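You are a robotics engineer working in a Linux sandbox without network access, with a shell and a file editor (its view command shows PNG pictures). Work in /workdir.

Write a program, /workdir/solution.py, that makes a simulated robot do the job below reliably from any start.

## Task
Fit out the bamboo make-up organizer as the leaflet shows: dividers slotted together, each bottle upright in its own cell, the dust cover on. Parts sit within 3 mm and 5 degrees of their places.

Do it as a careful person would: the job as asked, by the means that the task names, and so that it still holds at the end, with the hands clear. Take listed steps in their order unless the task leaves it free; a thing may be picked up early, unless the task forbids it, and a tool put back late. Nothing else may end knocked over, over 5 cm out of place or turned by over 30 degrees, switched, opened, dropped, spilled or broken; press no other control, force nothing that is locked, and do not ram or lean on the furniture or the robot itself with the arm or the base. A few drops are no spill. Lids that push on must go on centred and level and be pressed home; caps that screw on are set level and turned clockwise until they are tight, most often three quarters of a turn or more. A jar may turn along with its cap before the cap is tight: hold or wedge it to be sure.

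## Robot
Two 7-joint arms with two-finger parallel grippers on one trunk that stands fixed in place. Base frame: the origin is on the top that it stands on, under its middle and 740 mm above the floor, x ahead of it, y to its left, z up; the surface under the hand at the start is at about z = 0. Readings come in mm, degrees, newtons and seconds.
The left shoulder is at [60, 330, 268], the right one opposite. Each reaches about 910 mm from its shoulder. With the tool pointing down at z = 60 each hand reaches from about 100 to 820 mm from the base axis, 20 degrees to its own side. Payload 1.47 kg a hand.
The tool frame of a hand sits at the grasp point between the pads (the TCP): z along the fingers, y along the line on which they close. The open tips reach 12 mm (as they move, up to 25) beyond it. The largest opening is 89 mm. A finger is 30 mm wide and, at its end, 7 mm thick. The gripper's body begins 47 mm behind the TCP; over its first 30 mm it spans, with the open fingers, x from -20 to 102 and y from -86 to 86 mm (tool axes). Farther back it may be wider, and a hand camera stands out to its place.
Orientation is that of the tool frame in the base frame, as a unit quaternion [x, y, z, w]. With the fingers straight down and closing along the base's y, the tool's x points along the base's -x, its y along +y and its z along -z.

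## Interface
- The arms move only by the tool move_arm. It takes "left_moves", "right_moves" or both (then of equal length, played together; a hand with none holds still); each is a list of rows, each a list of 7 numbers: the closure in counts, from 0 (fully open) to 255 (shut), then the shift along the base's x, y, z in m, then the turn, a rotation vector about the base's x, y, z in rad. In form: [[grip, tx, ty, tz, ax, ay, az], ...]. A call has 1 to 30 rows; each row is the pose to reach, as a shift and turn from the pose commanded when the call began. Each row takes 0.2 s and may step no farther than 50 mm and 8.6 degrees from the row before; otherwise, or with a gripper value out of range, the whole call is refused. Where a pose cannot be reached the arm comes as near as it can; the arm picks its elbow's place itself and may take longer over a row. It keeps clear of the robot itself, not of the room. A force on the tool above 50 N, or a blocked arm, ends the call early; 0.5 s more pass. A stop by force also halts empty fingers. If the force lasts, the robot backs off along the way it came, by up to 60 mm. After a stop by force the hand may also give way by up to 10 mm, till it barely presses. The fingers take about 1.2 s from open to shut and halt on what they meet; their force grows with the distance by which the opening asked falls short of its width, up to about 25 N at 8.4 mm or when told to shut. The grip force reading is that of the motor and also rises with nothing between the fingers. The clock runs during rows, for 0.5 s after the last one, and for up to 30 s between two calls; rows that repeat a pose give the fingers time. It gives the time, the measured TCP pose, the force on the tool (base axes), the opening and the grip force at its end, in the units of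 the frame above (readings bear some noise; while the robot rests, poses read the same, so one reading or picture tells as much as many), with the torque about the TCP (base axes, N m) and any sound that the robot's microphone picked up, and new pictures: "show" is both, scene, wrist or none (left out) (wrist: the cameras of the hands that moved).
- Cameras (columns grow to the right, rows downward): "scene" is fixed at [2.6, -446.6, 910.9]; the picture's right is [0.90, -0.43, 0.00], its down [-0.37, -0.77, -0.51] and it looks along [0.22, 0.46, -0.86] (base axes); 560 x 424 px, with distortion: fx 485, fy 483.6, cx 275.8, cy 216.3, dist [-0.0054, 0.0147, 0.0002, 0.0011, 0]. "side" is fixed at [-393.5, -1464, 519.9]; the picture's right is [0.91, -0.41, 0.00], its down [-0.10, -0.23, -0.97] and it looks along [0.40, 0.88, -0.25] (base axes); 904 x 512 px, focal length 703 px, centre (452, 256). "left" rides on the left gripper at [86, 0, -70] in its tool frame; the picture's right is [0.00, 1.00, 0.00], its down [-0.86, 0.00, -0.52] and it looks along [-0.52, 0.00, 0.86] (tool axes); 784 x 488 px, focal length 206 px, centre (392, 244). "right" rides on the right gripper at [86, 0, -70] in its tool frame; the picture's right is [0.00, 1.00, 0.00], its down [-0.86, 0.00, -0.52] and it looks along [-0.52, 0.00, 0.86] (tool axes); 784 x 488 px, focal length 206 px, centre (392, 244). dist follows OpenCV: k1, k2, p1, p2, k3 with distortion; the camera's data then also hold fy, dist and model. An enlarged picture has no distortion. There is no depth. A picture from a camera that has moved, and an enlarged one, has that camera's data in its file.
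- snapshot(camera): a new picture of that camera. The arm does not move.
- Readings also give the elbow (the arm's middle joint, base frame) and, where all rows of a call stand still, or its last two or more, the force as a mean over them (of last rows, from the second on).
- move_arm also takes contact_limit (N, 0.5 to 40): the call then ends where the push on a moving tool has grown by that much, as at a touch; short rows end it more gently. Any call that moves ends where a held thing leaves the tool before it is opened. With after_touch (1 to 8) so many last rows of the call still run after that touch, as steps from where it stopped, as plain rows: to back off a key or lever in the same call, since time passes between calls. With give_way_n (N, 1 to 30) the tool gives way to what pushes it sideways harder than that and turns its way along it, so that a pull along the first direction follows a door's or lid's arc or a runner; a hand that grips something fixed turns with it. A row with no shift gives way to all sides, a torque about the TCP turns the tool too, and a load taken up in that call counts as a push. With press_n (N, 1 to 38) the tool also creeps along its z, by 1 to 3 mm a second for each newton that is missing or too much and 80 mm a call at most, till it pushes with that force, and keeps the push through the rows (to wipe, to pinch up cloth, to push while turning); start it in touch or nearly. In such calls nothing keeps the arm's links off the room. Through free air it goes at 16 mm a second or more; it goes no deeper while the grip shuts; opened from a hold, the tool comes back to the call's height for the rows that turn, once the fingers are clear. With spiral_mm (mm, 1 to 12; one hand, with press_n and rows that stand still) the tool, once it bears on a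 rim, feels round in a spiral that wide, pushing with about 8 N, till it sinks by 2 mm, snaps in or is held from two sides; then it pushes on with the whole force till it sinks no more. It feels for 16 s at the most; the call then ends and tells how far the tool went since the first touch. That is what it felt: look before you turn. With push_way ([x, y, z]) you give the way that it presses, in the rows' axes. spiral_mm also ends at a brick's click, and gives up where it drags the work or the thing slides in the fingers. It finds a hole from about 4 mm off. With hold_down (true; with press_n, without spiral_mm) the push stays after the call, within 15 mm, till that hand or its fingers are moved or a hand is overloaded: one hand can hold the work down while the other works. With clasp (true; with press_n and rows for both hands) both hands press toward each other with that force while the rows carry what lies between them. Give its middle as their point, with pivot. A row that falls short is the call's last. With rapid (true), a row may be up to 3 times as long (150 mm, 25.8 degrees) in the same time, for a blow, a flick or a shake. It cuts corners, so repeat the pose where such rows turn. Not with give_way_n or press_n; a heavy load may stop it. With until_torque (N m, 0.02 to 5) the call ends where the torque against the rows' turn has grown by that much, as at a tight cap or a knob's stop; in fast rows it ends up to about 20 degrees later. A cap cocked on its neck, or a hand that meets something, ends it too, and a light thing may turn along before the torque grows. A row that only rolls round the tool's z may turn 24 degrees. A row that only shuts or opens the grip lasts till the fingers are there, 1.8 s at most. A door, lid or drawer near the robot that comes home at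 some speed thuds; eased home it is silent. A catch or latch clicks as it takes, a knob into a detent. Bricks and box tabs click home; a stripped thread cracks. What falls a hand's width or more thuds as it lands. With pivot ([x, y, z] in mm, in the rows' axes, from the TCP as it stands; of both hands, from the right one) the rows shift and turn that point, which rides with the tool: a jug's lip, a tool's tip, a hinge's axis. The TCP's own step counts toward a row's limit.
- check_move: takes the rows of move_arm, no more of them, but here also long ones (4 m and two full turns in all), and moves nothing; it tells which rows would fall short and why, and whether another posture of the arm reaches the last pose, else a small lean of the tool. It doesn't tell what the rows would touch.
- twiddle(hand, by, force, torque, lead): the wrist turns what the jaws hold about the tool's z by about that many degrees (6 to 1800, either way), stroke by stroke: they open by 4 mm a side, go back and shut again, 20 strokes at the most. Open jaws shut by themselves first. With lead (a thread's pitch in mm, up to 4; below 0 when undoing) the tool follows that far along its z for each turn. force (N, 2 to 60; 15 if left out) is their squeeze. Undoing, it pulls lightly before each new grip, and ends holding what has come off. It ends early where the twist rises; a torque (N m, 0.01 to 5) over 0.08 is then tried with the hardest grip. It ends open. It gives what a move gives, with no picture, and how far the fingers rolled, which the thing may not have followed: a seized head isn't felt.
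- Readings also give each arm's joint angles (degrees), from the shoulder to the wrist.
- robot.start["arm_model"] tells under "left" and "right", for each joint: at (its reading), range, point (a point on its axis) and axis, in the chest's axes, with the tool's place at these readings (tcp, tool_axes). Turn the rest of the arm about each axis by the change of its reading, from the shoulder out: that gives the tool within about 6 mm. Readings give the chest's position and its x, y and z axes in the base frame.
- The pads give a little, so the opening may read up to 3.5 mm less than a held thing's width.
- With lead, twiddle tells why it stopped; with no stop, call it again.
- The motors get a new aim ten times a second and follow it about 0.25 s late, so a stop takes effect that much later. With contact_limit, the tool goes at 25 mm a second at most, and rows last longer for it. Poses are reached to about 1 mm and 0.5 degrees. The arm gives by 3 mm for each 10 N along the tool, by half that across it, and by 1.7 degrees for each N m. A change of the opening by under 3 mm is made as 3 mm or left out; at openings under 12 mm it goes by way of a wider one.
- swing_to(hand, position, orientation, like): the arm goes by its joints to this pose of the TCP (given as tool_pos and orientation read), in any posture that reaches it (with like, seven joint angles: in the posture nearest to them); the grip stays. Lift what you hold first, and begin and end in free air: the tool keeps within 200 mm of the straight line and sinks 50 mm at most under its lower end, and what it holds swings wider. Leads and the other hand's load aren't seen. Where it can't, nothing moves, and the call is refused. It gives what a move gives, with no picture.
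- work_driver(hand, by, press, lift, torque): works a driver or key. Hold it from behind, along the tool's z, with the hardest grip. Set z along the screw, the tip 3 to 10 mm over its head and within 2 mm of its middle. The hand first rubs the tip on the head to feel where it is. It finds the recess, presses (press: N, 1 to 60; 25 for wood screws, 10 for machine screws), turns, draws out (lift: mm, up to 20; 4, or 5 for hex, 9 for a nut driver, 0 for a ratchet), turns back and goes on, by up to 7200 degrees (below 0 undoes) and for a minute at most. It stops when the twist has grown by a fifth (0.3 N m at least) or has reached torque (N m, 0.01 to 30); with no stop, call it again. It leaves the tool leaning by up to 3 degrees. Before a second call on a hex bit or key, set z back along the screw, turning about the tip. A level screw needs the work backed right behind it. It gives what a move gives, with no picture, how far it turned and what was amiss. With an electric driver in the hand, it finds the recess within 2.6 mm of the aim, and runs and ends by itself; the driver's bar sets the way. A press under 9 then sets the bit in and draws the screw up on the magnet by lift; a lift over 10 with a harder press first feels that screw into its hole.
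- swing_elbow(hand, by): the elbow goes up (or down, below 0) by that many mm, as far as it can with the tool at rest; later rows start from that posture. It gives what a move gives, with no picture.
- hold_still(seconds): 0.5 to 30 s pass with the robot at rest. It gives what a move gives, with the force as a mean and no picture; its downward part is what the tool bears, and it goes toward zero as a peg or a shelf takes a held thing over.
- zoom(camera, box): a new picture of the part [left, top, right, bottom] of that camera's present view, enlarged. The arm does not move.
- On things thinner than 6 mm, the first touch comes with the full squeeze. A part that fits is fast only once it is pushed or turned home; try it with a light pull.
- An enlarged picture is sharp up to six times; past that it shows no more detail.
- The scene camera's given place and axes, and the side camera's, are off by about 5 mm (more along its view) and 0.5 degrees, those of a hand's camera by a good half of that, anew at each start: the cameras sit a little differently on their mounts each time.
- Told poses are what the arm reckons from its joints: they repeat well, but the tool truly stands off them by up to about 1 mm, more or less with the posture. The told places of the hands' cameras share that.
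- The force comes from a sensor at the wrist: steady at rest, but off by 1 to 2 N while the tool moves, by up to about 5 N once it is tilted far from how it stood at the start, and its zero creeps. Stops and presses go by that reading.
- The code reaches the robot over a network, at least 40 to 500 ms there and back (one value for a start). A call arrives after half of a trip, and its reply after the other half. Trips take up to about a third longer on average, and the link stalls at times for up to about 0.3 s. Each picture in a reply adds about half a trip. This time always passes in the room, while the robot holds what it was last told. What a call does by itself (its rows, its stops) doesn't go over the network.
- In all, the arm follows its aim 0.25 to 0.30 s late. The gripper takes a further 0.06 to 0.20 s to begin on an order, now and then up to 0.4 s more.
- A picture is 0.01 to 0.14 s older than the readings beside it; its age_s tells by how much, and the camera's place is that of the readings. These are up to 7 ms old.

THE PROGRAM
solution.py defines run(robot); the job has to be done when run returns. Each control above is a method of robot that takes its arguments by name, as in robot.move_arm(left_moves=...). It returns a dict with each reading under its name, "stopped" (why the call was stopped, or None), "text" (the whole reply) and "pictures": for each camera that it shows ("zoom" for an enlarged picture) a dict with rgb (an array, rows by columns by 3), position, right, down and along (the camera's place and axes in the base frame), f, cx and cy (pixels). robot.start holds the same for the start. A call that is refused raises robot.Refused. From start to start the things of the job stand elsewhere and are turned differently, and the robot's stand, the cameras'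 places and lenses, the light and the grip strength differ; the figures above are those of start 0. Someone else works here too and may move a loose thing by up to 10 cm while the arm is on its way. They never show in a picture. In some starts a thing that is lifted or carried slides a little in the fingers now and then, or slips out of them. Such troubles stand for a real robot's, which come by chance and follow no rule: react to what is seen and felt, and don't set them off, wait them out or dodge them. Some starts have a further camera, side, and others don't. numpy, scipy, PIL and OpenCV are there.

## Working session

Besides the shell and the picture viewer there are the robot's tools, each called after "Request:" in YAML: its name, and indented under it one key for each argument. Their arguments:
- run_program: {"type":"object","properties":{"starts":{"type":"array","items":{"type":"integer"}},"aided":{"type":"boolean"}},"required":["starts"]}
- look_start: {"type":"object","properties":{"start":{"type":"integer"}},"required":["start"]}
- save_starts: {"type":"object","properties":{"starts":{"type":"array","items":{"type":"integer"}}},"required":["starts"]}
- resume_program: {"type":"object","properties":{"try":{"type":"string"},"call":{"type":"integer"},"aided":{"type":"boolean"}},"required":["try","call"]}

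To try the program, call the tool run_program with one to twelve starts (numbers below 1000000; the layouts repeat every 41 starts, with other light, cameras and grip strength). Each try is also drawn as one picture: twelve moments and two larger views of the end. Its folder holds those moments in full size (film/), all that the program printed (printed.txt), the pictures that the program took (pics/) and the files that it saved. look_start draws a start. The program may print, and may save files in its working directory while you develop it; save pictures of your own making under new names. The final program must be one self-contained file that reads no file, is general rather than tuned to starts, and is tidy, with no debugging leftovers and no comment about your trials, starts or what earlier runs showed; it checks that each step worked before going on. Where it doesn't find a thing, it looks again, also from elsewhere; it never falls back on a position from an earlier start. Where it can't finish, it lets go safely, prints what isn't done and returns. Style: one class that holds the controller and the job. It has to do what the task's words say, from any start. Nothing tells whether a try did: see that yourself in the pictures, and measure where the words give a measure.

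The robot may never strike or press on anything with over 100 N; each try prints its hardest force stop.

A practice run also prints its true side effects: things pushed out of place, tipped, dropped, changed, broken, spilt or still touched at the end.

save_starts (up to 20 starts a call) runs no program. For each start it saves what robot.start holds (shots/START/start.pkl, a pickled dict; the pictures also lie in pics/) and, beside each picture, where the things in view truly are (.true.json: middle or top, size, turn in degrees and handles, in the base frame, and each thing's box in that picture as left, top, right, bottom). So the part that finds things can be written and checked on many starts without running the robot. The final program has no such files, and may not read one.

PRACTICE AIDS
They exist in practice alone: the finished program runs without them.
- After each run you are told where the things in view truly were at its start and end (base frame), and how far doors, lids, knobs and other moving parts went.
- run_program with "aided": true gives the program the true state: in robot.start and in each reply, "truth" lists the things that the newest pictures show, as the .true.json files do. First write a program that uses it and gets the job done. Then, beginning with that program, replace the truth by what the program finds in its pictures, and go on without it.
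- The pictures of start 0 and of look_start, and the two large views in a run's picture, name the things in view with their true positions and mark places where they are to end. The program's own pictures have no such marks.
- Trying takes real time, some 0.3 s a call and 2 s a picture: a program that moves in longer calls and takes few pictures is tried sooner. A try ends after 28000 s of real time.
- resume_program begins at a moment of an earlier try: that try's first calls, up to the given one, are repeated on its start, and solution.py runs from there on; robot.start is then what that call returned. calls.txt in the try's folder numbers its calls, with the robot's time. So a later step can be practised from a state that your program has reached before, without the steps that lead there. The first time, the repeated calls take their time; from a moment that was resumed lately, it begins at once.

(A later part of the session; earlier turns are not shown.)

```bash
cd /workdir && cat dev/src/f_job.py
```

```text
    # ------------------------------------------------------------ planning a transfer

    def pinches(self, part):
        """The ways to pinch a part, as (cost, tool pose in the part's frame, width between the fingers).

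        A divider that lies is taken by its edges; if it slopes, the hand may slope a little less. A bottle that
        lies may also be taken by its body: at a slant that lets the hand stand it up, or from above.
        """
        thin = part.kind == 'divider'
        if thin and not stands(part.pose):
            face_up = frame(part.shape.middle) @ spin('x', -90 * np.sign(part.pose[2, 1]))
            slope, end = np.degrees(np.arcsin((part.pose @ face_up)[2, 1])), part.shape.box[1, 0] - 3
            for spot, side, skew, depth, heading in itertools.product(
                    (end, 57, 45, 30, 15), (-1, 1), {0, slope.clip(-14, 14) * (abs(slope) > 10)}, (5, 1.3), (0, 180)):
                tips = frame((side * spot, 0, 0)) @ spin('x', -skew) @ frame((0, 0, -depth - abs(skew) / 4))
                yield (abs(spot - 45) / 15 + (depth < 5) + abs(skew) / 10,
                       face_up @ tips @ pointing_down(heading) @ frame((0, 0, -tip_reach(30))), 30)
            return
        for spot, heading, tilt in itertools.product(part.spots, range(0, 360, 180 if thin else 15),
                                                     (0, -12, 12, -22, 22, -32, 32)):
            tips = frame((spot, 0, part.tip + 15 * abs(np.sin(np.radians(tilt)))))
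            pinch = tips @ pointing_down(heading, tilt) @ frame((0, 0, -tip_reach(part.width)))
            lean = np.degrees(np.arccos(np.clip(-(part.pose @ pinch)[2, 2], -1, 1)))
            if lean < 62:
                yield lean / 10 + abs(tilt) / 10 + abs(spot) / 10, pinch, part.width
        if abs(part.pose[2, 2]) < 0.3:
            ground = carry(part.pose, part.shape.cloud)[:, 2].min()
            ground = max(ground, RIM) if lies_over(self.tray, part.pose[:3, 3]) else ground
            ways = [(14, 180 * (tilt > 0), tilt) for tilt in (-30, -25, -35, 60, 55, 65)]
            for spot, turn, tilt in ways + list(itertools.product((22, 12, 3), (0, 180), (0, 15, -15))):
                tips = (*carry(part.pose, (0, 0, spot))[:2], ground + 3 + 15 * abs(np.sin(np.radians(tilt))))
                tool = frame(tips) @ pointing_down(bearing(part.pose[:3, 2]) + turn, tilt)
                pinch = inv(part.pose) @ tool @ frame((0, 0, -tip_reach(0)))
                yield abs(tilt) / 30 + abs(spot - 22) / 10, pinch, 2 * part.shape.box[1, abs(pinch[:2, 1]).argmax()]

    @staticmethod
    def hover(tool, part):
        """The tool, drawn back along its own axis till its tips are clear of the part and of all bottles."""
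        height = 135 if part.kind == 'cover' else 105
        return tool @ frame((0, 0, -max(height + 25 - tool[2, 3], 30) / -tool[2, 2]))

    def plans(self, part, goals):
        """Ways to take a part to one of the goals, with room for the hand at both ends.

        The easiest come first, and those like the ones that have failed come late.
        """
        queue, cloud = [], self.cloud(part)
        for hand, (cost, pinch, width) in itertools.product(self.hands, self.pinches(part)):
            take = Record(tool=part.pose @ pinch, opening=width + (13 if part.kind == 'divider' else 16), room=None)
            cost += self.strain(hand, take.tool) + 0.3 * hand.parked
            cost += sum(1 + 3 * (norm(untwist(inv(pinch) @ other.pinch)) < 40)
                        for other in part.failed if other.hand is hand)
            for goal in goals if cost < np.inf else ():
                put = Record(tool=goal @ pinch, opening=width + 9, room=None)
                total = cost + self.strain(hand, put.tool) \
                    + abs(self.roll(hand, take.tool) - self.roll(hand, put.tool)) / 200
                if total < np.inf and put.tool[2, 2] < -0.4:
                    heapq.heappush(queue, (total, len(queue), Record(hand=hand, pinch=pinch, width=width, take=take,
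                                                                    put=put, goal=goal)))
        while queue:
            cost, order, plan = heapq.heappop(queue)
            if plan.put.room is None:
                for end in (plan.take, plan.put):
                    if end.room is None:
                        way = [end.tool] + self.line(end.tool, self.hover(end.tool, part), 25)
                        end.room = min(self.room(tool, end.opening, cloud) for tool in way)
                heapq.heappush(queue, (cost + max(8 - min(plan.take.room, plan.put.room), 0) / 3, order, plan))
            elif min(plan.take.room, plan.put.room) > 2:
                yield plan

    def plan(self, part, goals):
        """The easiest way to take the part to a goal that the arm can follow from end to end, with some slack."""
        def with_slack(tool):
            return [frame(tool[:3, 3], (spin('z', yaw) @ tool)[:3, :3]) for yaw in (7, -7, 0)]

        for hand in self.hands:
            if not hand.parked:
                self.raise_elbow(hand)
        everything, cloud = self.cloud(), self.cloud(part)
        for plan in itertools.islice(self.plans(part, goals), 120):
            hand, take, put = plan.hand, plan.take.tool, plan.put.tool
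            hover = self.hover(take, part)
            up, over = raised(take, CARRY_HEIGHT - part.pose[2, 3]), raised(put, max(CARRY_HEIGHT - plan.goal[2, 3], 0))
            if not self.make_way_for(hand):
                continue
            there = next(self.routes(hand, hand.tool, hover, plan.take.opening, everything), None)
            there = there and thinned(there, 8) + with_slack(take)
            if not (there and self.in_reach(hand, there)):
                plan.take.room = 0
                continue
            back = next(self.routes(hand, up, over, plan.width, cloud, (part.shape, inv(plan.pinch))), None)
            if back and self.in_reach(hand, there + [up] + thinned(back, 12) + with_slack(put)
                                      + [self.hover(put, part)]):
                self.say('plan', part.name, hand.name, 'spot', plan.pinch[0, 3], 'tilt',
                         np.degrees(np.arcsin(take[2, 0])), 'rolls', self.roll(hand, take),
                         self.roll(hand, put), 'room', plan.take.room, plan.put.room)
                return plan
        return None

    def seats(self, part):
        return [self.tray.pose @ part.seat @ spin('z', yaw) for yaw in range(0, 360, part.period or 45)]

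    def free_spots(self, part, stance):
        """Poses for the part to rest in, the same way up as in the stance, on free stretches of the table."""
        places, stance = block(range(180, 561, 20), range(-460, 461, 20), [0]), grounded(part.shape, stance)
        size = norm(carry(stance, part.shape.corners)[:, :2], axis=1).max()
        gaps = KDTree(self.cloud(part)[:, :2]).query(places[:, :2])[0] - size
        merit = np.minimum(gaps, 80) - norm(places - self.tray.pose[:3, 3], axis=1) / 8
        merit[(gaps < 15) | ~within(self.table, places, size + 40)] = -np.inf
        spots = []
        while len(spots) < 5 and merit.max() > -np.inf:
            spots.append(places[merit.argmax()])
            merit[norm(places - spots[-1], axis=1) < 90] = -np.inf
        return [level(*spot[:2], yaw) @ stance for spot in spots for yaw in range(0, 360, 45)]

    # ------------------------------------------------------------ picking and placing

    def aim(self, hand, part, pinch):
        """Looks at a part at rest; gives how far it is, in mm or degrees, from where it was thought to be."""
        before = part.pose @ pinch
        seen = [self.holder, *self.racked()] if part.rack_row is not None else [part]
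        if not self.recheck(part, self.look(hand, *seen)):
            self.lose(part)
            return np.inf
        if not part.period and stands(part.pose):
            part.pose = frame(part.pose[:3, 3], (before @ inv(pinch))[:3, :3])
        change = untwist(inv(before) @ part.pose @ pinch)
        return max(norm(change[:3]), norm(change[3:]))

    def pick(self, part, plan):
        """Takes aim from above, looks once more between the fingers, then grips the part and lifts it."""
        hand, jaws = plan.hand, plan.take.opening
        for _ in range(3):
            if not self.travel(hand, self.hover(part.pose @ plan.pinch, part), jaws):
                return
            if not 5 < self.aim(hand, part, plan.pinch) < np.inf:
                break
        if part.pose is None or self.room(part.pose @ plan.pinch, jaws, self.cloud(part)) < 1:
            return
        take = part.pose @ plan.pinch
        if self.slide(hand, self.hover(take, part)) and self.feel(hand, take) and self.settle(hand, take, 0.6) \
                and self.aim(hand, part, plan.pinch) < 4:
            self.set_fingers(hand, 0)
            off_centre = (inv(hand.tool) @ part.pose @ plan.pinch)[:3, 3] * (1, 0, 1)
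            hand.width, hand.hold = plan.width, frame(off_centre) @ inv(plan.pinch)
            self.say('grip', hand.gap, np.array(hand.joints).round())
            if self.holds(hand):
                hand.load, part.pose, part.rack_row, part.done = part, hand.tool @ hand.hold, None, False
                self.measure_load(hand, slid=0)
                part.origin = part.pose
                self.lift(hand)
                return
            if hand.gap < 1:
                part.rack_row = None
                self.lose(part)
        self.say('not gripped', self.reading['stopped'])
        self.set_fingers(hand, jaws)
        self.slide(hand, self.hover(hand.tool, part))

    def lift(self, hand):
        return self.slide(hand, raised(hand.tool, CARRY_HEIGHT - hand.load.pose[2, 3]), 20)

    def measure_load(self, hand, slid=12):
        """Refines how the load sits in the fingers, where it may have slid down by up to so much.

        It may then also have turned, and a bottle may have swung. A divider is seen edge-on, so that its sliding
        only shows when it is lowered.
        """
        part, view, others = hand.load, self.look(hand, hand.load, margin=8), self.things(hand.load)
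        axes = spin('z', heading_of(hand.tool))[:3, :3]
        yaws = range(-6, 7, 2) if part.kind == 'cover' else [0]
        if part.kind == 'divider':
            shifts, freedom = block([0], (-1, 0, 1), [0]), (0, 0.7, 0.15, 0.3, 0.3, 0.5)
        elif not slid:
            shifts, freedom = block(range(-4, 5), (-1, 0, 1), [0]), (2, 0.7, 0.15, 0.5, 1, 4)
        else:
            shifts, freedom = block([0], (-1, 0, 1), range(-slid, 3)), (0.5, 0.7, 2, 0.5, 1, 4)
        guesses = [part.pose @ spin('z', yaw) for yaw in yaws]
        score, pose = best_fit(part.shape, guesses, [view], others, shifts @ axes.T, 1, freedom, axes)
        if part.kind in COLOURS and slid:
            guesses = [hand.tool @ spin('y', angle) @ hand.hold for angle in (-10, -5, 0, 5, 10)]
            shifts = block(range(-8, 9), [0], range(-slid, 4))
            swung = best_fit(part.shape, guesses, [view], others, shifts @ axes.T, 1, (2, 0.7, 2, 0.5, 3, 4), axes)
            score, pose = max((score, pose), (swung[0] - 0.1, swung[1]), key=first_of)
        self.say('load', score, untwist(inv(hand.tool) @ pose @ inv(hand.hold)))
        if score > 0.35:
            part.pose, hand.hold = pose, inv(hand.tool) @ pose

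    def ease_down(self, hand, bottom, rest):
        """Lowers the load in short steps, giving way sideways, till it comes to rest or stays stuck."""
        snags = 0
        while hand.tool[2, 3] > bottom - 3 and snags < 5:
            push = hand.force - rest
            self.trace(hand, bottom, push)
            if push[2] > 2.5 and hand.tool[2, 3] < bottom + 1.5:
                return
            snags += push[2] > 2.5
            aside = 0.22 * push[:2] * (norm(push[:2]) > 0.7)
            step = frame((*aside.clip(-0.7, 0.7), 0.3 if push[2] > 2.5 else -1.4))
            if not self.play(hand, [step @ hand.tool] * 2):
                return

    def hook_over(self, hand, seat):
        """Gets the cover's edge over the tray: one corner first, drawn against the walls, then the rest."""
        def tool(lean, out, depth):
            corner = np.array([72.0, 84.0, 0.0])
            tipped = twist(np.r_[corner + (out, out, RIM - FLOOR - depth), -3.8 * lean, 4.4 * lean, 0])
            return self.tray.pose @ seat @ tipped @ frame(-corner) @ inv(hand.hold)

        stages = (1, 4, -5), (1, 4, 7), (1, -3, 7), (0, -3, 8), (0, -0.5, 15)
        if not (self.slide(hand, tool(1, 4, -9)) and self.slide(hand, tool(*stages[0]))):
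            return False
        rest = hand.force
        for start, end in zip(stages, stages[1:]):
            for step in np.linspace(start, end, 6)[1:]:
                if not self.play(hand, [tool(*step)] * 2) or hand.force[2] - rest[2] > 3.5:
                    return False
            self.say('  hook', step, (hand.force - rest) @ (self.tray.pose @ seat)[:3, :3])
        return True

    def release(self, hand):
        part, hand.load = hand.load, None
        self.set_fingers(hand, hand.width + 9)
        self.slide(hand, self.hover(hand.tool, part), 20)

    def set_down(self, hand, goal):
        """Carries the load to where it can rest, and lets go of it there."""
        part, end = hand.load, goal @ inv(hand.hold)
        if self.travel(hand, raised(end, CARRY_HEIGHT - goal[2, 3])):
            rest = hand.force
            if self.feel(hand, raised(end, 14)) and self.settle(hand, raised(end, 14)):
                self.ease_down(hand, end[2, 3], rest)
            if hand.load:
                self.release(hand)
                part.pose = frame((*part.pose[:2, 3], goal[2, 3]), goal[:3, :3])

    def line_up(self, hand, seat):
        """Carries the load to just over a seat in the tray, taking aim from pictures; tells whether it got there."""
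        back = 12 if hand.load.kind == 'divider' else 0
        for go, height, offset in ((self.travel, CARRY_HEIGHT, 0), (self.feel, RIM + 9, back)):
            if not (go(hand, self.tool_over(hand, seat, height, offset)) and self.recheck_tray(hand)):
                return False
            self.measure_load(hand)
            if not self.slide(hand, self.tool_over(hand, seat, height, back - offset)):
                return False
        return True

    def tool_over(self, hand, seat, height, back=0):
        """The tool pose that has the load's foot at this height over a seat, or drawn back from it."""
        tool = raised(self.tray.pose @ seat @ inv(hand.hold), height - FLOOR)
        return frame(-back * unit(heading_of(tool))) @ tool

    def insert(self, hand, seat):
        """Lowers the load into its seat, and lets go if it went in."""
        part, rest = hand.load, hand.force
        if part.kind == 'cover':
            entered = self.hook_over(hand, seat)
        else:
            entry = self.tool_over(hand, seat, RIM + 3 if part.kind == 'divider' else FLOOR + 5)
            entered = self.feel(hand, entry) and self.settle(hand, entry)
        if entered:
            self.ease_down(hand, self.tool_over(hand, seat, FLOOR)[2, 3], rest)
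        if hand.load and part.pose[2, 3] < FLOOR + (5 if part.kind == 'cover' else 12):
            self.release(hand)

    def place(self, hand, seat):
        """Tries to put the load into its seat. A snag shifts a divider or the cover in the grip, which ends the try."""
        for _ in range(3):
            lined_up = self.line_up(hand, seat)
            if lined_up:
                self.insert(hand, seat)
            if hand.load:
                self.say('NOT PLACED', lined_up, self.reading['stopped'], hand.load.pose[2, 3])
                self.lift(hand)
            if not hand.load or lined_up and hand.load.kind not in COLOURS:
                return
            self.raise_elbow(hand)
            if not self.recheck_tray(hand):
                self.say('TRAY LOST')
                self.look_around(self.find_tray, self.tray.pose)
            if not hand.load:
                return

    def hand_over(self, giver, plan):
        """Passes a divider that is held by its edges to the other hand, which takes its faces and stands it up."""
        part, taker = giver.load, next(hand for hand in self.hands if hand is not giver)
        if not self.travel(giver, plan.goal @ inv(giver.hold)):
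            return
        held_at = plan.pinch[0, 3]
        grasp = frame((held_at - np.copysign(60, held_at), 0, part.tip + tip_reach(part.width)))
        pinch = min((grasp @ pointing_down(heading) for heading in (0, 180)),
                    key=lambda pinch: self.strain(taker, part.pose @ pinch))
        take, drawn_back = part.pose @ pinch, frame((0, 0, -60))
        if not self.cross(taker, take @ drawn_back, 25):
            return
        if self.feel(taker, take) and self.settle(taker, take, 0.6):
            self.set_fingers(taker, 0)
            taker.width, taker.hold = part.width, inv(pinch)
            self.say('HANDOVER', taker.gap, giver.gap, taker.force, giver.force)
            if self.holds(taker):
                taker.load, giver.load = part, None
        empty = giver if taker.load else taker
        self.set_fingers(empty, 44)
        self.slide(empty, empty.tool @ drawn_back)
        for goal in sorted(self.free_spots(part, np.eye(4)), key=lambda goal: self.strain(taker, goal @ pinch))[:8]:
            if taker.load and self.room(goal @ pinch, 20, self.cloud(part)) > 8:
                self.set_down(taker, goal)

    def interim_plan(self, part):
        """A way to stand a part up on a free spot or to hand it over, or else to lay it where there is more room."""
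        if part.kind == 'divider' and not stands(part.pose):
            goals = [frame(MEETING_PLACE) @ spin('x', lean) @ spin('z', yaw) for lean in (45, -45) for yaw in (0, 180)]
        else:
            goals = self.free_spots(part, np.eye(4))
        return self.plan(part, goals) or not stands(part.pose) and self.plan(part, self.free_spots(part, part.pose))

    def clear_around(self, part):
        """Moves the nearest of the parts that crowd this one to a free spot."""
        near = KDTree(carry(part.pose, part.shape.cloud)[:, :2])
        gaps = [(near.query(carry(other.pose, other.shape.cloud)[:, :2])[0].min(), other)
                for other in self.parts if other is not part and not other.done and other.pose is not None]
        for gap, other in sorted(gaps, key=first_of):
            plan = gap < 70 and self.interim_plan(other)
            if plan:
                self.say('CLEAR', other.name)
                self.carry_out(other, plan)
                return

    def transfer(self, part):
        """One try at bringing a part to its seat; one that lies or is hard to get at first goes to a free spot."""
        plan = stands(part.pose) and self.plan(part, self.seats(part)) or self.interim_plan(part)
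        if plan:
            self.carry_out(part, plan)
        else:
            self.say('NO PLAN', part.name)
            self.clear_around(part)

    def carry_out(self, part, plan):
        """Picks a part and takes it to the plan's goal, or else back to where it was."""
        hand, seat = plan.hand, inv(self.tray.pose) @ plan.goal
        self.pick(part, plan)
        if not hand.load:
            if part.pose is not None:
                self.say('NOT PICKED', part.name)
                part.failed.append(plan)
        elif plan.goal[2, 3] > CARRY_HEIGHT:
            self.hand_over(hand, plan)
        elif lies_over(self.tray, plan.goal[:3, 3]):
            self.place(hand, seat)
        else:
            self.set_down(hand, plan.goal)
        if hand.load:
            self.say('PUT BACK', part.name)
            part.failed.append(plan)
            self.set_down(hand, part.origin)
        if any(hand.load for hand in self.hands):
            raise RuntimeError(f'the {part.name} could not be carried on')

    # ------------------------------------------------------------ the job

    def seated(self, part, view):
        """Whether the view shows the part well within its place; its pose is noted as seen."""
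        seat = min(self.seats(part), key=lambda pose: norm(untwist(inv(pose) @ part.pose)[3:]))
        form, freedom = {'divider': (part.shape, (1, 0.7, 3, 1, 3, 0.5)), 'cover': (KNOB, (3, 3, 1, 0, 0, 0))}.get(
            part.kind, (part.shape, (3, 3, 1, 1, 1, 4)))
        score, pose = best_fit(form, [part.pose, seat], [view], self.things(part), disc(3, 1), 1, freedom, seat[:3, :3])
        off = untwist(inv(seat) @ pose)
        self.say('seated', score, off)
        if score > 0.42:
            part.pose = pose
        return score > 0.42 and norm(off[:3]) < 2.3 and norm(off[3:] * (1, 1, part.period > 0)) < 3

    def in_place(self, part):
        """Whether close views show the part in its place. A divider's height shows only from the side."""
        seat = self.seats(part)[0]
        if not stands(part.pose) or norm(part.pose[:2, 3] - seat[:2, 3]) > 12:
            return False
        hand = min(self.hands, key=lambda hand: norm(hand.tool[:3, 3] - seat[:3, 3]))
        above = raised(frame(hand.tool[:3, 3]) @ pointing_down(heading_of(hand.tool)), 15)
        sideways = (seat if part.kind == 'divider' else above)[:3, 1]
        for aside in (80, -80, 45, -45) if part.kind == 'divider' else (0, 60, -60):
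            stop = frame(aside * sideways) @ above
            if not aside or self.room(stop, hand.opening, self.cloud()) > 12 and self.travel(hand, stop):
                self.recheck_tray(hand)
                if self.seated(part, self.look(hand, part, margin=10)):
                    return True
        self.say('NOT SEATED', part.name)
        return False

    def install(self, part):
        """Brings a part to its place, with new tries till it is seen there."""
        for tries in range(MAX_TRIES + 1):
            self.locate()
            part.done = self.in_place(part)
            if part.done:
                return
            if tries == MAX_TRIES:
                raise RuntimeError(f'the {part.name} would not go into its place')
            if part.kind == 'cover' and not lies_over(self.tray, part.pose[:3, 3], 60):
                self.review()
            if tries:
                self.inspect(part)
            self.transfer(part)

    def review(self):
        """Makes sure that the bottles are still in place, and puts right those that are not."""
        for hand in self.hands_for(self.tray.pose[:3, 3]):
            if self.look_down_at(hand, self.tray.pose[:2, 3], 200, (0, 50, -50, 100, -100)):
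                self.recheck_tray(hand)
                view = self.look(hand, self.tray)
                for part in [part for part in self.parts if part.kind in COLOURS and not self.seated(part, view)]:
                    self.say('REVIEW', part.name)
                    self.install(part)
                return

    def withdraw(self, hand):
        """Sets down whatever the hand still holds on what lies beneath it, and parks the hand."""
        if hand.load:
            self.feel(hand, raised(hand.tool, -carry(hand.load.pose, hand.load.shape.corners)[:, 2].min() - 2), 3)
        if hand.load:
            self.release(hand)
        if self.leaflet.pose is not None:
            self.park(hand)

    def say(self, *words):
        pass

    def run(self):
        """Does the job. Whatever stops it, the hands let go and draw back."""
        try:
            self.take_stock()
            for part in self.parts:
                self.install(part)
        except Exception as trouble:
            print(f'Stopped: {trouble}. Not done:', ', '.join(part.name for part in self.parts if not part.done))
        for hand in sorted(self.hands, key=lambda hand: not hand.load):
            self.withdraw(hand)


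def run(robot):
    OrganizerJob(robot).run()
```

```bash
cd /workdir && cat dev/src/a_geometry.py dev/src/b_things.py
```

```text
"""Fits out the bamboo make-up organizer: dividers, bottles and dust cover, in the leaflet's order.

Lengths are in mm and angles in degrees. A pose is a 4 x 4 matrix in the base frame. Each thing has a shape made
of convex solids, which serves to find it in the hand cameras' pictures and to keep the hands clear of it.
"""
import heapq
import itertools
from operator import itemgetter
from types import SimpleNamespace as Record

import cv2
import numpy as np
from numpy.linalg import inv, norm
from scipy.optimize import least_squares
from scipy.spatial import ConvexHull, KDTree
from scipy.spatial.transform import Rotation

first_of = itemgetter(0)


# ---------------------------------------------------------------- poses

def frame(place, axes=np.eye(3)):
    pose = np.eye(4)
    pose[:3, :3], pose[:3, 3] = axes, place
    return pose


def spin(axis, angle):
    return frame((0, 0, 0), Rotation.from_euler(axis, angle, degrees=True).as_matrix())


def level(x, y, yaw=0.0, z=0.0):
    return frame((x, y, z)) @ spin('z', yaw)


def twist(step):
    """The pose for a shift followed by a rotation vector."""
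    return frame(step[:3], Rotation.from_rotvec(step[3:], degrees=True).as_matrix())


def untwist(pose):
    return np.r_[pose[:3, 3], Rotation.from_matrix(pose[:3, :3]).as_rotvec(degrees=True)]


def carry(pose, points):
    return np.asarray(points, float) @ pose[:3, :3].T + pose[:3, 3]


def wrap(angle, period=360):
    return (angle + period / 2) % period - period / 2


def bearing(vector):
    return np.degrees(np.arctan2(vector[1], vector[0]))


def yaw_of(pose):
    return bearing(pose[:2, 0])


def raised(pose, height):
    return frame((0, 0, height)) @ pose


def stands(pose):
    return pose[2, 2] > 0.8


def thinned(poses, count):
    """At most so many of the poses, evenly spread, with the first and the last."""
    return [poses[i] for i in np.unique(np.linspace(0, len(poses) - 1, count).round().astype(int))]


def unit(angle):
    return np.array([np.cos(np.radians(angle)), np.sin(np.radians(angle)), 0.0])


# ---------------------------------------------------------------- shapes

def block(xs, ys, zs):
    return np.array(list(itertools.product(xs, ys, zs)), float)


def disc(span, step):
    """Level shifts on a grid, out to the span."""
    line = np.arange(-(span // step), span // step + 1) * step
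    shifts = block(line, line, [0])
    return shifts[norm(shifts, axis=1) <= span + step / 2]


def turned(*profile):
    """Corners of a round solid, given as (radius, height) pairs."""
    return np.array([r * unit(a) + (0, 0, z) for r, z in profile for a in range(0, 360, 9)])


def rounded(x, y, z, radius):
    """Corners of a box with rounded edges that stands on the origin."""
    ball = np.array([np.cos(np.radians(b)) * unit(a) + (0, 0, np.sin(np.radians(b)))
                     for a in range(0, 91, 30) for b in range(0, 91, 30)])
    corner = np.array([x, y, z]) / 2 - radius + radius * ball
    return np.vstack([corner * signs for signs in block((-1, 1), (-1, 1), (-1, 1))]) + (0, 0, z / 2)


def hull_edges(corners, hull, pitch):
    """Samples along a solid's edges: place, direction, the normals of the two faces, and length."""
    samples = []
    for i, (triangle, normal) in enumerate(zip(hull.simplices, hull.equations[:, :3])):
        for k, j in enumerate(hull.neighbors[i]):
            other = hull.equations[j, :3]
            if j > i and normal @ other < 0.9999:
                a, b = corners[np.delete(triangle, k)]
                length = norm(b - a)
                count = max(1, round(length / pitch))
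                samples += [[*(a + (b - a) * (n + 0.5) / count), *(b - a) / length, *normal, *other, length / count]
                            for n in range(count)]
    return np.array(samples)


def shape(*solids, pitch=2.5, stress_ends=0):
    """Face planes and samples of edges and skin, for convex solids that are each given as (paint, corners).

    Clear solids hide nothing and show no edges; a seam's edges show as bright lines. Where solids of one paint
    join there is no edge. A long thin shape may have its short edges count for more.
    """
    hulls = [(paint, corners, ConvexHull(corners)) for paint, corners in solids]
    planes, edges, skin, paints, cloud = [], [], [], [], []
    rng = np.random.default_rng(0)
    for paint, corners, hull in hulls:
        own, triangles = hull_edges(corners, hull, pitch), corners[hull.simplices]
        area = norm(np.cross(triangles[:, 1] - triangles[:, 0], triangles[:, 2] - triangles[:, 0]), axis=1) / 2
        picks = rng.choice(len(area), int(area.sum() / pitch ** 2) + 1, p=area / area.sum())
        spots = np.einsum('nk,nkd->nd', rng.dirichlet((1, 1, 1), len(picks)), triangles[picks])
        cloud += [own[:, :3], spots]
        for faces in (h.equations for p, _, h in hulls if p == paint and h is not hull):
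            own = own[(own[:, :3] @ faces[:, :3].T + faces[:, 3]).max(1) > 0.01]
        own[:, 12] *= 1 + stress_ends * (abs(own[:, 3]) < 0.9)
        if paint != 'clear':
            edges.append(np.c_[own, np.full(len(own), paint == 'seam')])
        if paint not in ('clear', 'seam'):
            planes.append(np.unique(hull.equations.round(5), axis=0))
            skin.append(np.c_[spots, hull.equations[picks, :3]][::4])
            paints += [paint] * len(skin[-1])
    corners, cloud = np.vstack([c for _, c in solids]), np.vstack(cloud)
    low, high = corners.min(0), corners.max(0)
    return Record(planes=planes, edges=np.vstack(edges), skin=np.vstack(skin), paints=np.array(paints),
                  cloud=cloud[np.unique(cloud // (2 * pitch), axis=0, return_index=True)[1]],
                  box=np.array([low, high]), corners=block(*zip(low, high)), middle=(low + high) / 2,
                  radius=norm(high - low) / 2)


def grounded(form, stance):
    """The pose of a shape that is turned as in the stance and rests on the table with its middle over the origin."""
    corners = form.corners @ stance[:3, :3].T
    return frame((*-corners.mean(0)[:2], -corners[:, 2].min()), stance[:3, :3])


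def lies_over(body, place, margin=0):
    """Whether a place lies over the footprint of a body that has been found."""
    if body.pose is None:
        return False
    return (abs(carry(inv(body.pose), (*place[:2], 0))) < body.shape.box[1] + margin)[:2].all()


def gap_to(boxes, points):
    """The least distance between boxes, each given as its lower and upper corner, and points."""
    outside = np.maximum(np.maximum(boxes[:, None, 0] - points, points - boxes[:, None, 1]), 0)
    return np.sqrt((outside ** 2).sum(2).min(initial=1e4))


def gaps_to_rays(places, starts, eye):
    """How far places lie from the stretches between starts and the eye."""
    rays = eye - starts
    along = np.clip(((places - starts) * rays).sum(-1) / (rays * rays).sum(-1), 0, 1)
    return norm(starts + along[:, None] * rays - places, axis=1)


def blocked(points, eye, body, grow):
    """Which of the points the body hides from the eye, with its solids grown by so much."""
    back = inv(body.pose)
    points, eye = carry(back, points), carry(back, eye)
    near = np.flatnonzero(gaps_to_rays(body.shape.middle, points, eye) < body.shape.radius + 2 * abs(grow))
    hidden = np.zeros(len(points), bool)
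    for planes in body.shape.planes if len(near) else ():
        a = points[near] @ planes[:, :3].T + planes[:, 3] - grow
        b = planes[:, :3] @ eye + planes[:, 3] - grow
        t = a / np.where(a == b, 1e-9, a - b)
        enter = np.where(a > 0, np.where(b > 0, 2, t), 0).max(1)
        leave = np.where((a <= 0) & (b > 0), t, 1).min(1)
        hidden[near[enter < leave]] = True
    return hidden


# ---------------------------------------------------------------- the organizer and its parts

FLOOR, RIM, RACK_POSTS = 8.0, 38.0, 18.0
LONG_SLOTS, SHORT_SLOTS = (-30.5, 14.5), (-26.5, 26.5)
CELL_ROWS = (-53.0, 0.0, 53.0)
RACK_ROWS = (-60.0, -20.0, 20.0, 60.0)


def tray_shape():
    solids = [block((-79, 79), (-91, 91), (0, FLOOR))]
    for s in (-1, 1):
        solids += [block((s * 65, s * 71), (-77, 77), (FLOOR, RIM)), block((-71, 71), (s * 77, s * 83), (FLOOR, RIM))]
    return shape(*[('wood', c) for c in solids])


def divider_shape(paint, length, notches, notched_on_top):
    """A divider that stands on the origin: a whole half, and a half in three pieces between the notches."""
    end = length / 2
    whole, cut = ((0, 4, 15), (15, 26, 30)) if notched_on_top else ((15, 26, 30), (0, 4, 15))

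    def piece(left, right, heights):
        outline = []
        for z in heights:
            outer = z in (0, 30)
            outline += [(x - s * outer * (2 if abs(x) == end else 1.2), y, z)
                        for x, s in ((left, -1), (right, 1)) for y in (-2.5, 2.5)]
        return paint, np.array(outline, float)

    a, b = notches
    return shape(piece(-end, end, whole), piece(-end, a - 3, cut), piece(a + 3, b - 3, cut), piece(b + 3, end, cut),
                 pitch=1.7, stress_ends=3)


def rack_shape(dividers):
    """The holder and the dividers that stand in it, as one shape."""
    return shape(('dark', HOLDER.corners), *[(d.paint, d.shape.corners + (0, d.rack_row, FLOOR)) for d in dividers],
                 stress_ends=2)


def bottle_shape(kind, colour):
    if kind == 'serum':
        return shape((colour, turned((17.5, 0), (19.5, 2), (19.5, 41), (17, 46), (11, 49))),
                     ('white', turned((10, 49), (10, 62))), ('white', turned((6, 62), (6, 74), (3.5, 77))))
    if kind == 'lacquer':
        return shape((colour, rounded(31, 39, 36, 4)), ('black', turned((8, 36), (8, 70))))
    return shape((colour, rounded(24, 39, 50, 3.5)), ('gold', turned((9.5, 50), (9.5, 74))))


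COLOURS = {'foundation': ('cream', 'beige', 'brown'), 'lacquer': ('pink', 'red', 'purple'),
           'serum': ('blue', 'orange', 'green')}

TRAY = tray_shape()
RIBS = shape(*[('wood', block((x + s * 3.5, x + s * 6.5), (e * 74, e * 77), (FLOOR, RIM)))
               for x in LONG_SLOTS for s in (-1, 1) for e in (-1, 1)])
LONG = divider_shape('walnut', 153, SHORT_SLOTS, True)
SHORT = divider_shape('maple', 129, LONG_SLOTS, False)
HOLDER = shape(('dark', block((-40, 40), (-75, 75), (0, FLOOR))))
KNOB = shape(('wood', turned((12, 87), (12, 109))))
COVER = shape(('wood', turned((12, 87), (12, 109))), ('clear', block((-75, 75), (-87, 87), (0, 87))),
              ('seam', block((-73.7, 73.7), (-85.7, 85.7), (84.5, 84.51))))
SHEET = shape(('paper', np.array([(x, y, z) for x in (-210, 210) for y, z in ((-96, 0), (38, 265), (40, 264))])),
              pitch=8)
LEAFLET = shape(('paper', np.array([(x, y, z) for x in (-210, 210) for y, z in ((-96, 0), (38, 265), (97, 0))])),
                pitch=5)
WALL_BEHIND_LEAFLET = 125
PILLAR = shape(('robot', turned((63, 0), (63, 10))), ('robot', turned((48, 0), (48, 160), (62, 330))), pitch=5)
POST = shape(('robot', turned((50, 0), (50, 48))), ('robot', block((-120, 70), (-28, 28), (90, 112))),
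             ('robot', np.vstack([turned((22, 0)), turned((22, 600)) - (140, 0, 0)])), pitch=5)

# Ranges of hue, saturation and lightness, from CIE Lab.
ANY_HUE = (-180, 180)
PAINTS = {
    'cream': ((70, 92), (13, 30), (35, 90)), 'beige': ((56, 68), (30, 56), (25, 68)),
    'brown': ((38, 56), (25, 62), (6, 38)), 'pink': ((-2, 16), (28, 65), (25, 70)),
    'red': ((22, 37), (62, 130), (12, 45)), 'purple': ((-54, -36), (45, 110), (6, 35)),
    'blue': ((-80, -66), (45, 100), (10, 45)), 'orange': ((45, 61), (64, 95), (20, 62)),
    'green': ((135, 151), (35, 80), (14, 55)), 'gold': ((70, 98), (35, 80), (18, 95)),
    'wood': ((68, 83), (40, 70), (20, 75)), 'maple': ((77, 100), (14, 48), (25, 95)),
    'walnut': ((35, 62), (20, 60), (4, 45)), 'black': (ANY_HUE, (0, 200), (0, 14)),
    'white': (ANY_HUE, (0, 15), (62, 100)), 'paper': (ANY_HUE, (0, 14), (60, 100)),
    'grey': (ANY_HUE, (0, 6), (25, 66)), 'slate': ((-170, -50), (0, 25), (20, 70)),
}
TABLE_PAINTS = ('grey', 'slate')


# ---------------------------------------------------------------- the hand

def tip_reach(opening):
    """How far the fingertips reach beyond the TCP."""
    return np.interp(opening, (40, 70, 89), (25, 19, 12))


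def hand_blocks(opening):
    """The hand as boxes in the tool frame, each as its lower and upper corner."""
    inner, tip = opening / 2, tip_reach(opening)
    boxes = [((-38, -55, -150), (38, 55, -47)), ((-60, -40, -122), (0, 40, -80)),
             ((38, -20, -102), (108, 20, -60)), ((-55, -55, -300), (55, 55, -150))]
    for near, far, top, bottom in ((0, 8, tip - 4, tip), (0, 15, tip - 45, tip - 4), (0, 30, tip - 65, tip - 45),
                                   (0, max(64 - inner, 42), -75, tip - 60)):
        boxes += [((-15, inner + near, top), (15, inner + far, bottom)),
                  ((-15, -inner - far, top), (15, -inner - near, bottom))]
    return np.array(boxes, float)


def pointing_down(heading, tilt=0.0):
    """The tool's axes with its camera toward the heading; a tilt above 0 lifts the camera."""
    return spin('z', heading) @ spin('x', 180) @ spin('y', tilt)


def heading_of(tool):
    return bearing(tool[:2, 1]) + 90


def wrist_of(tool):
    return carry(tool, (0, 0, -247))
```

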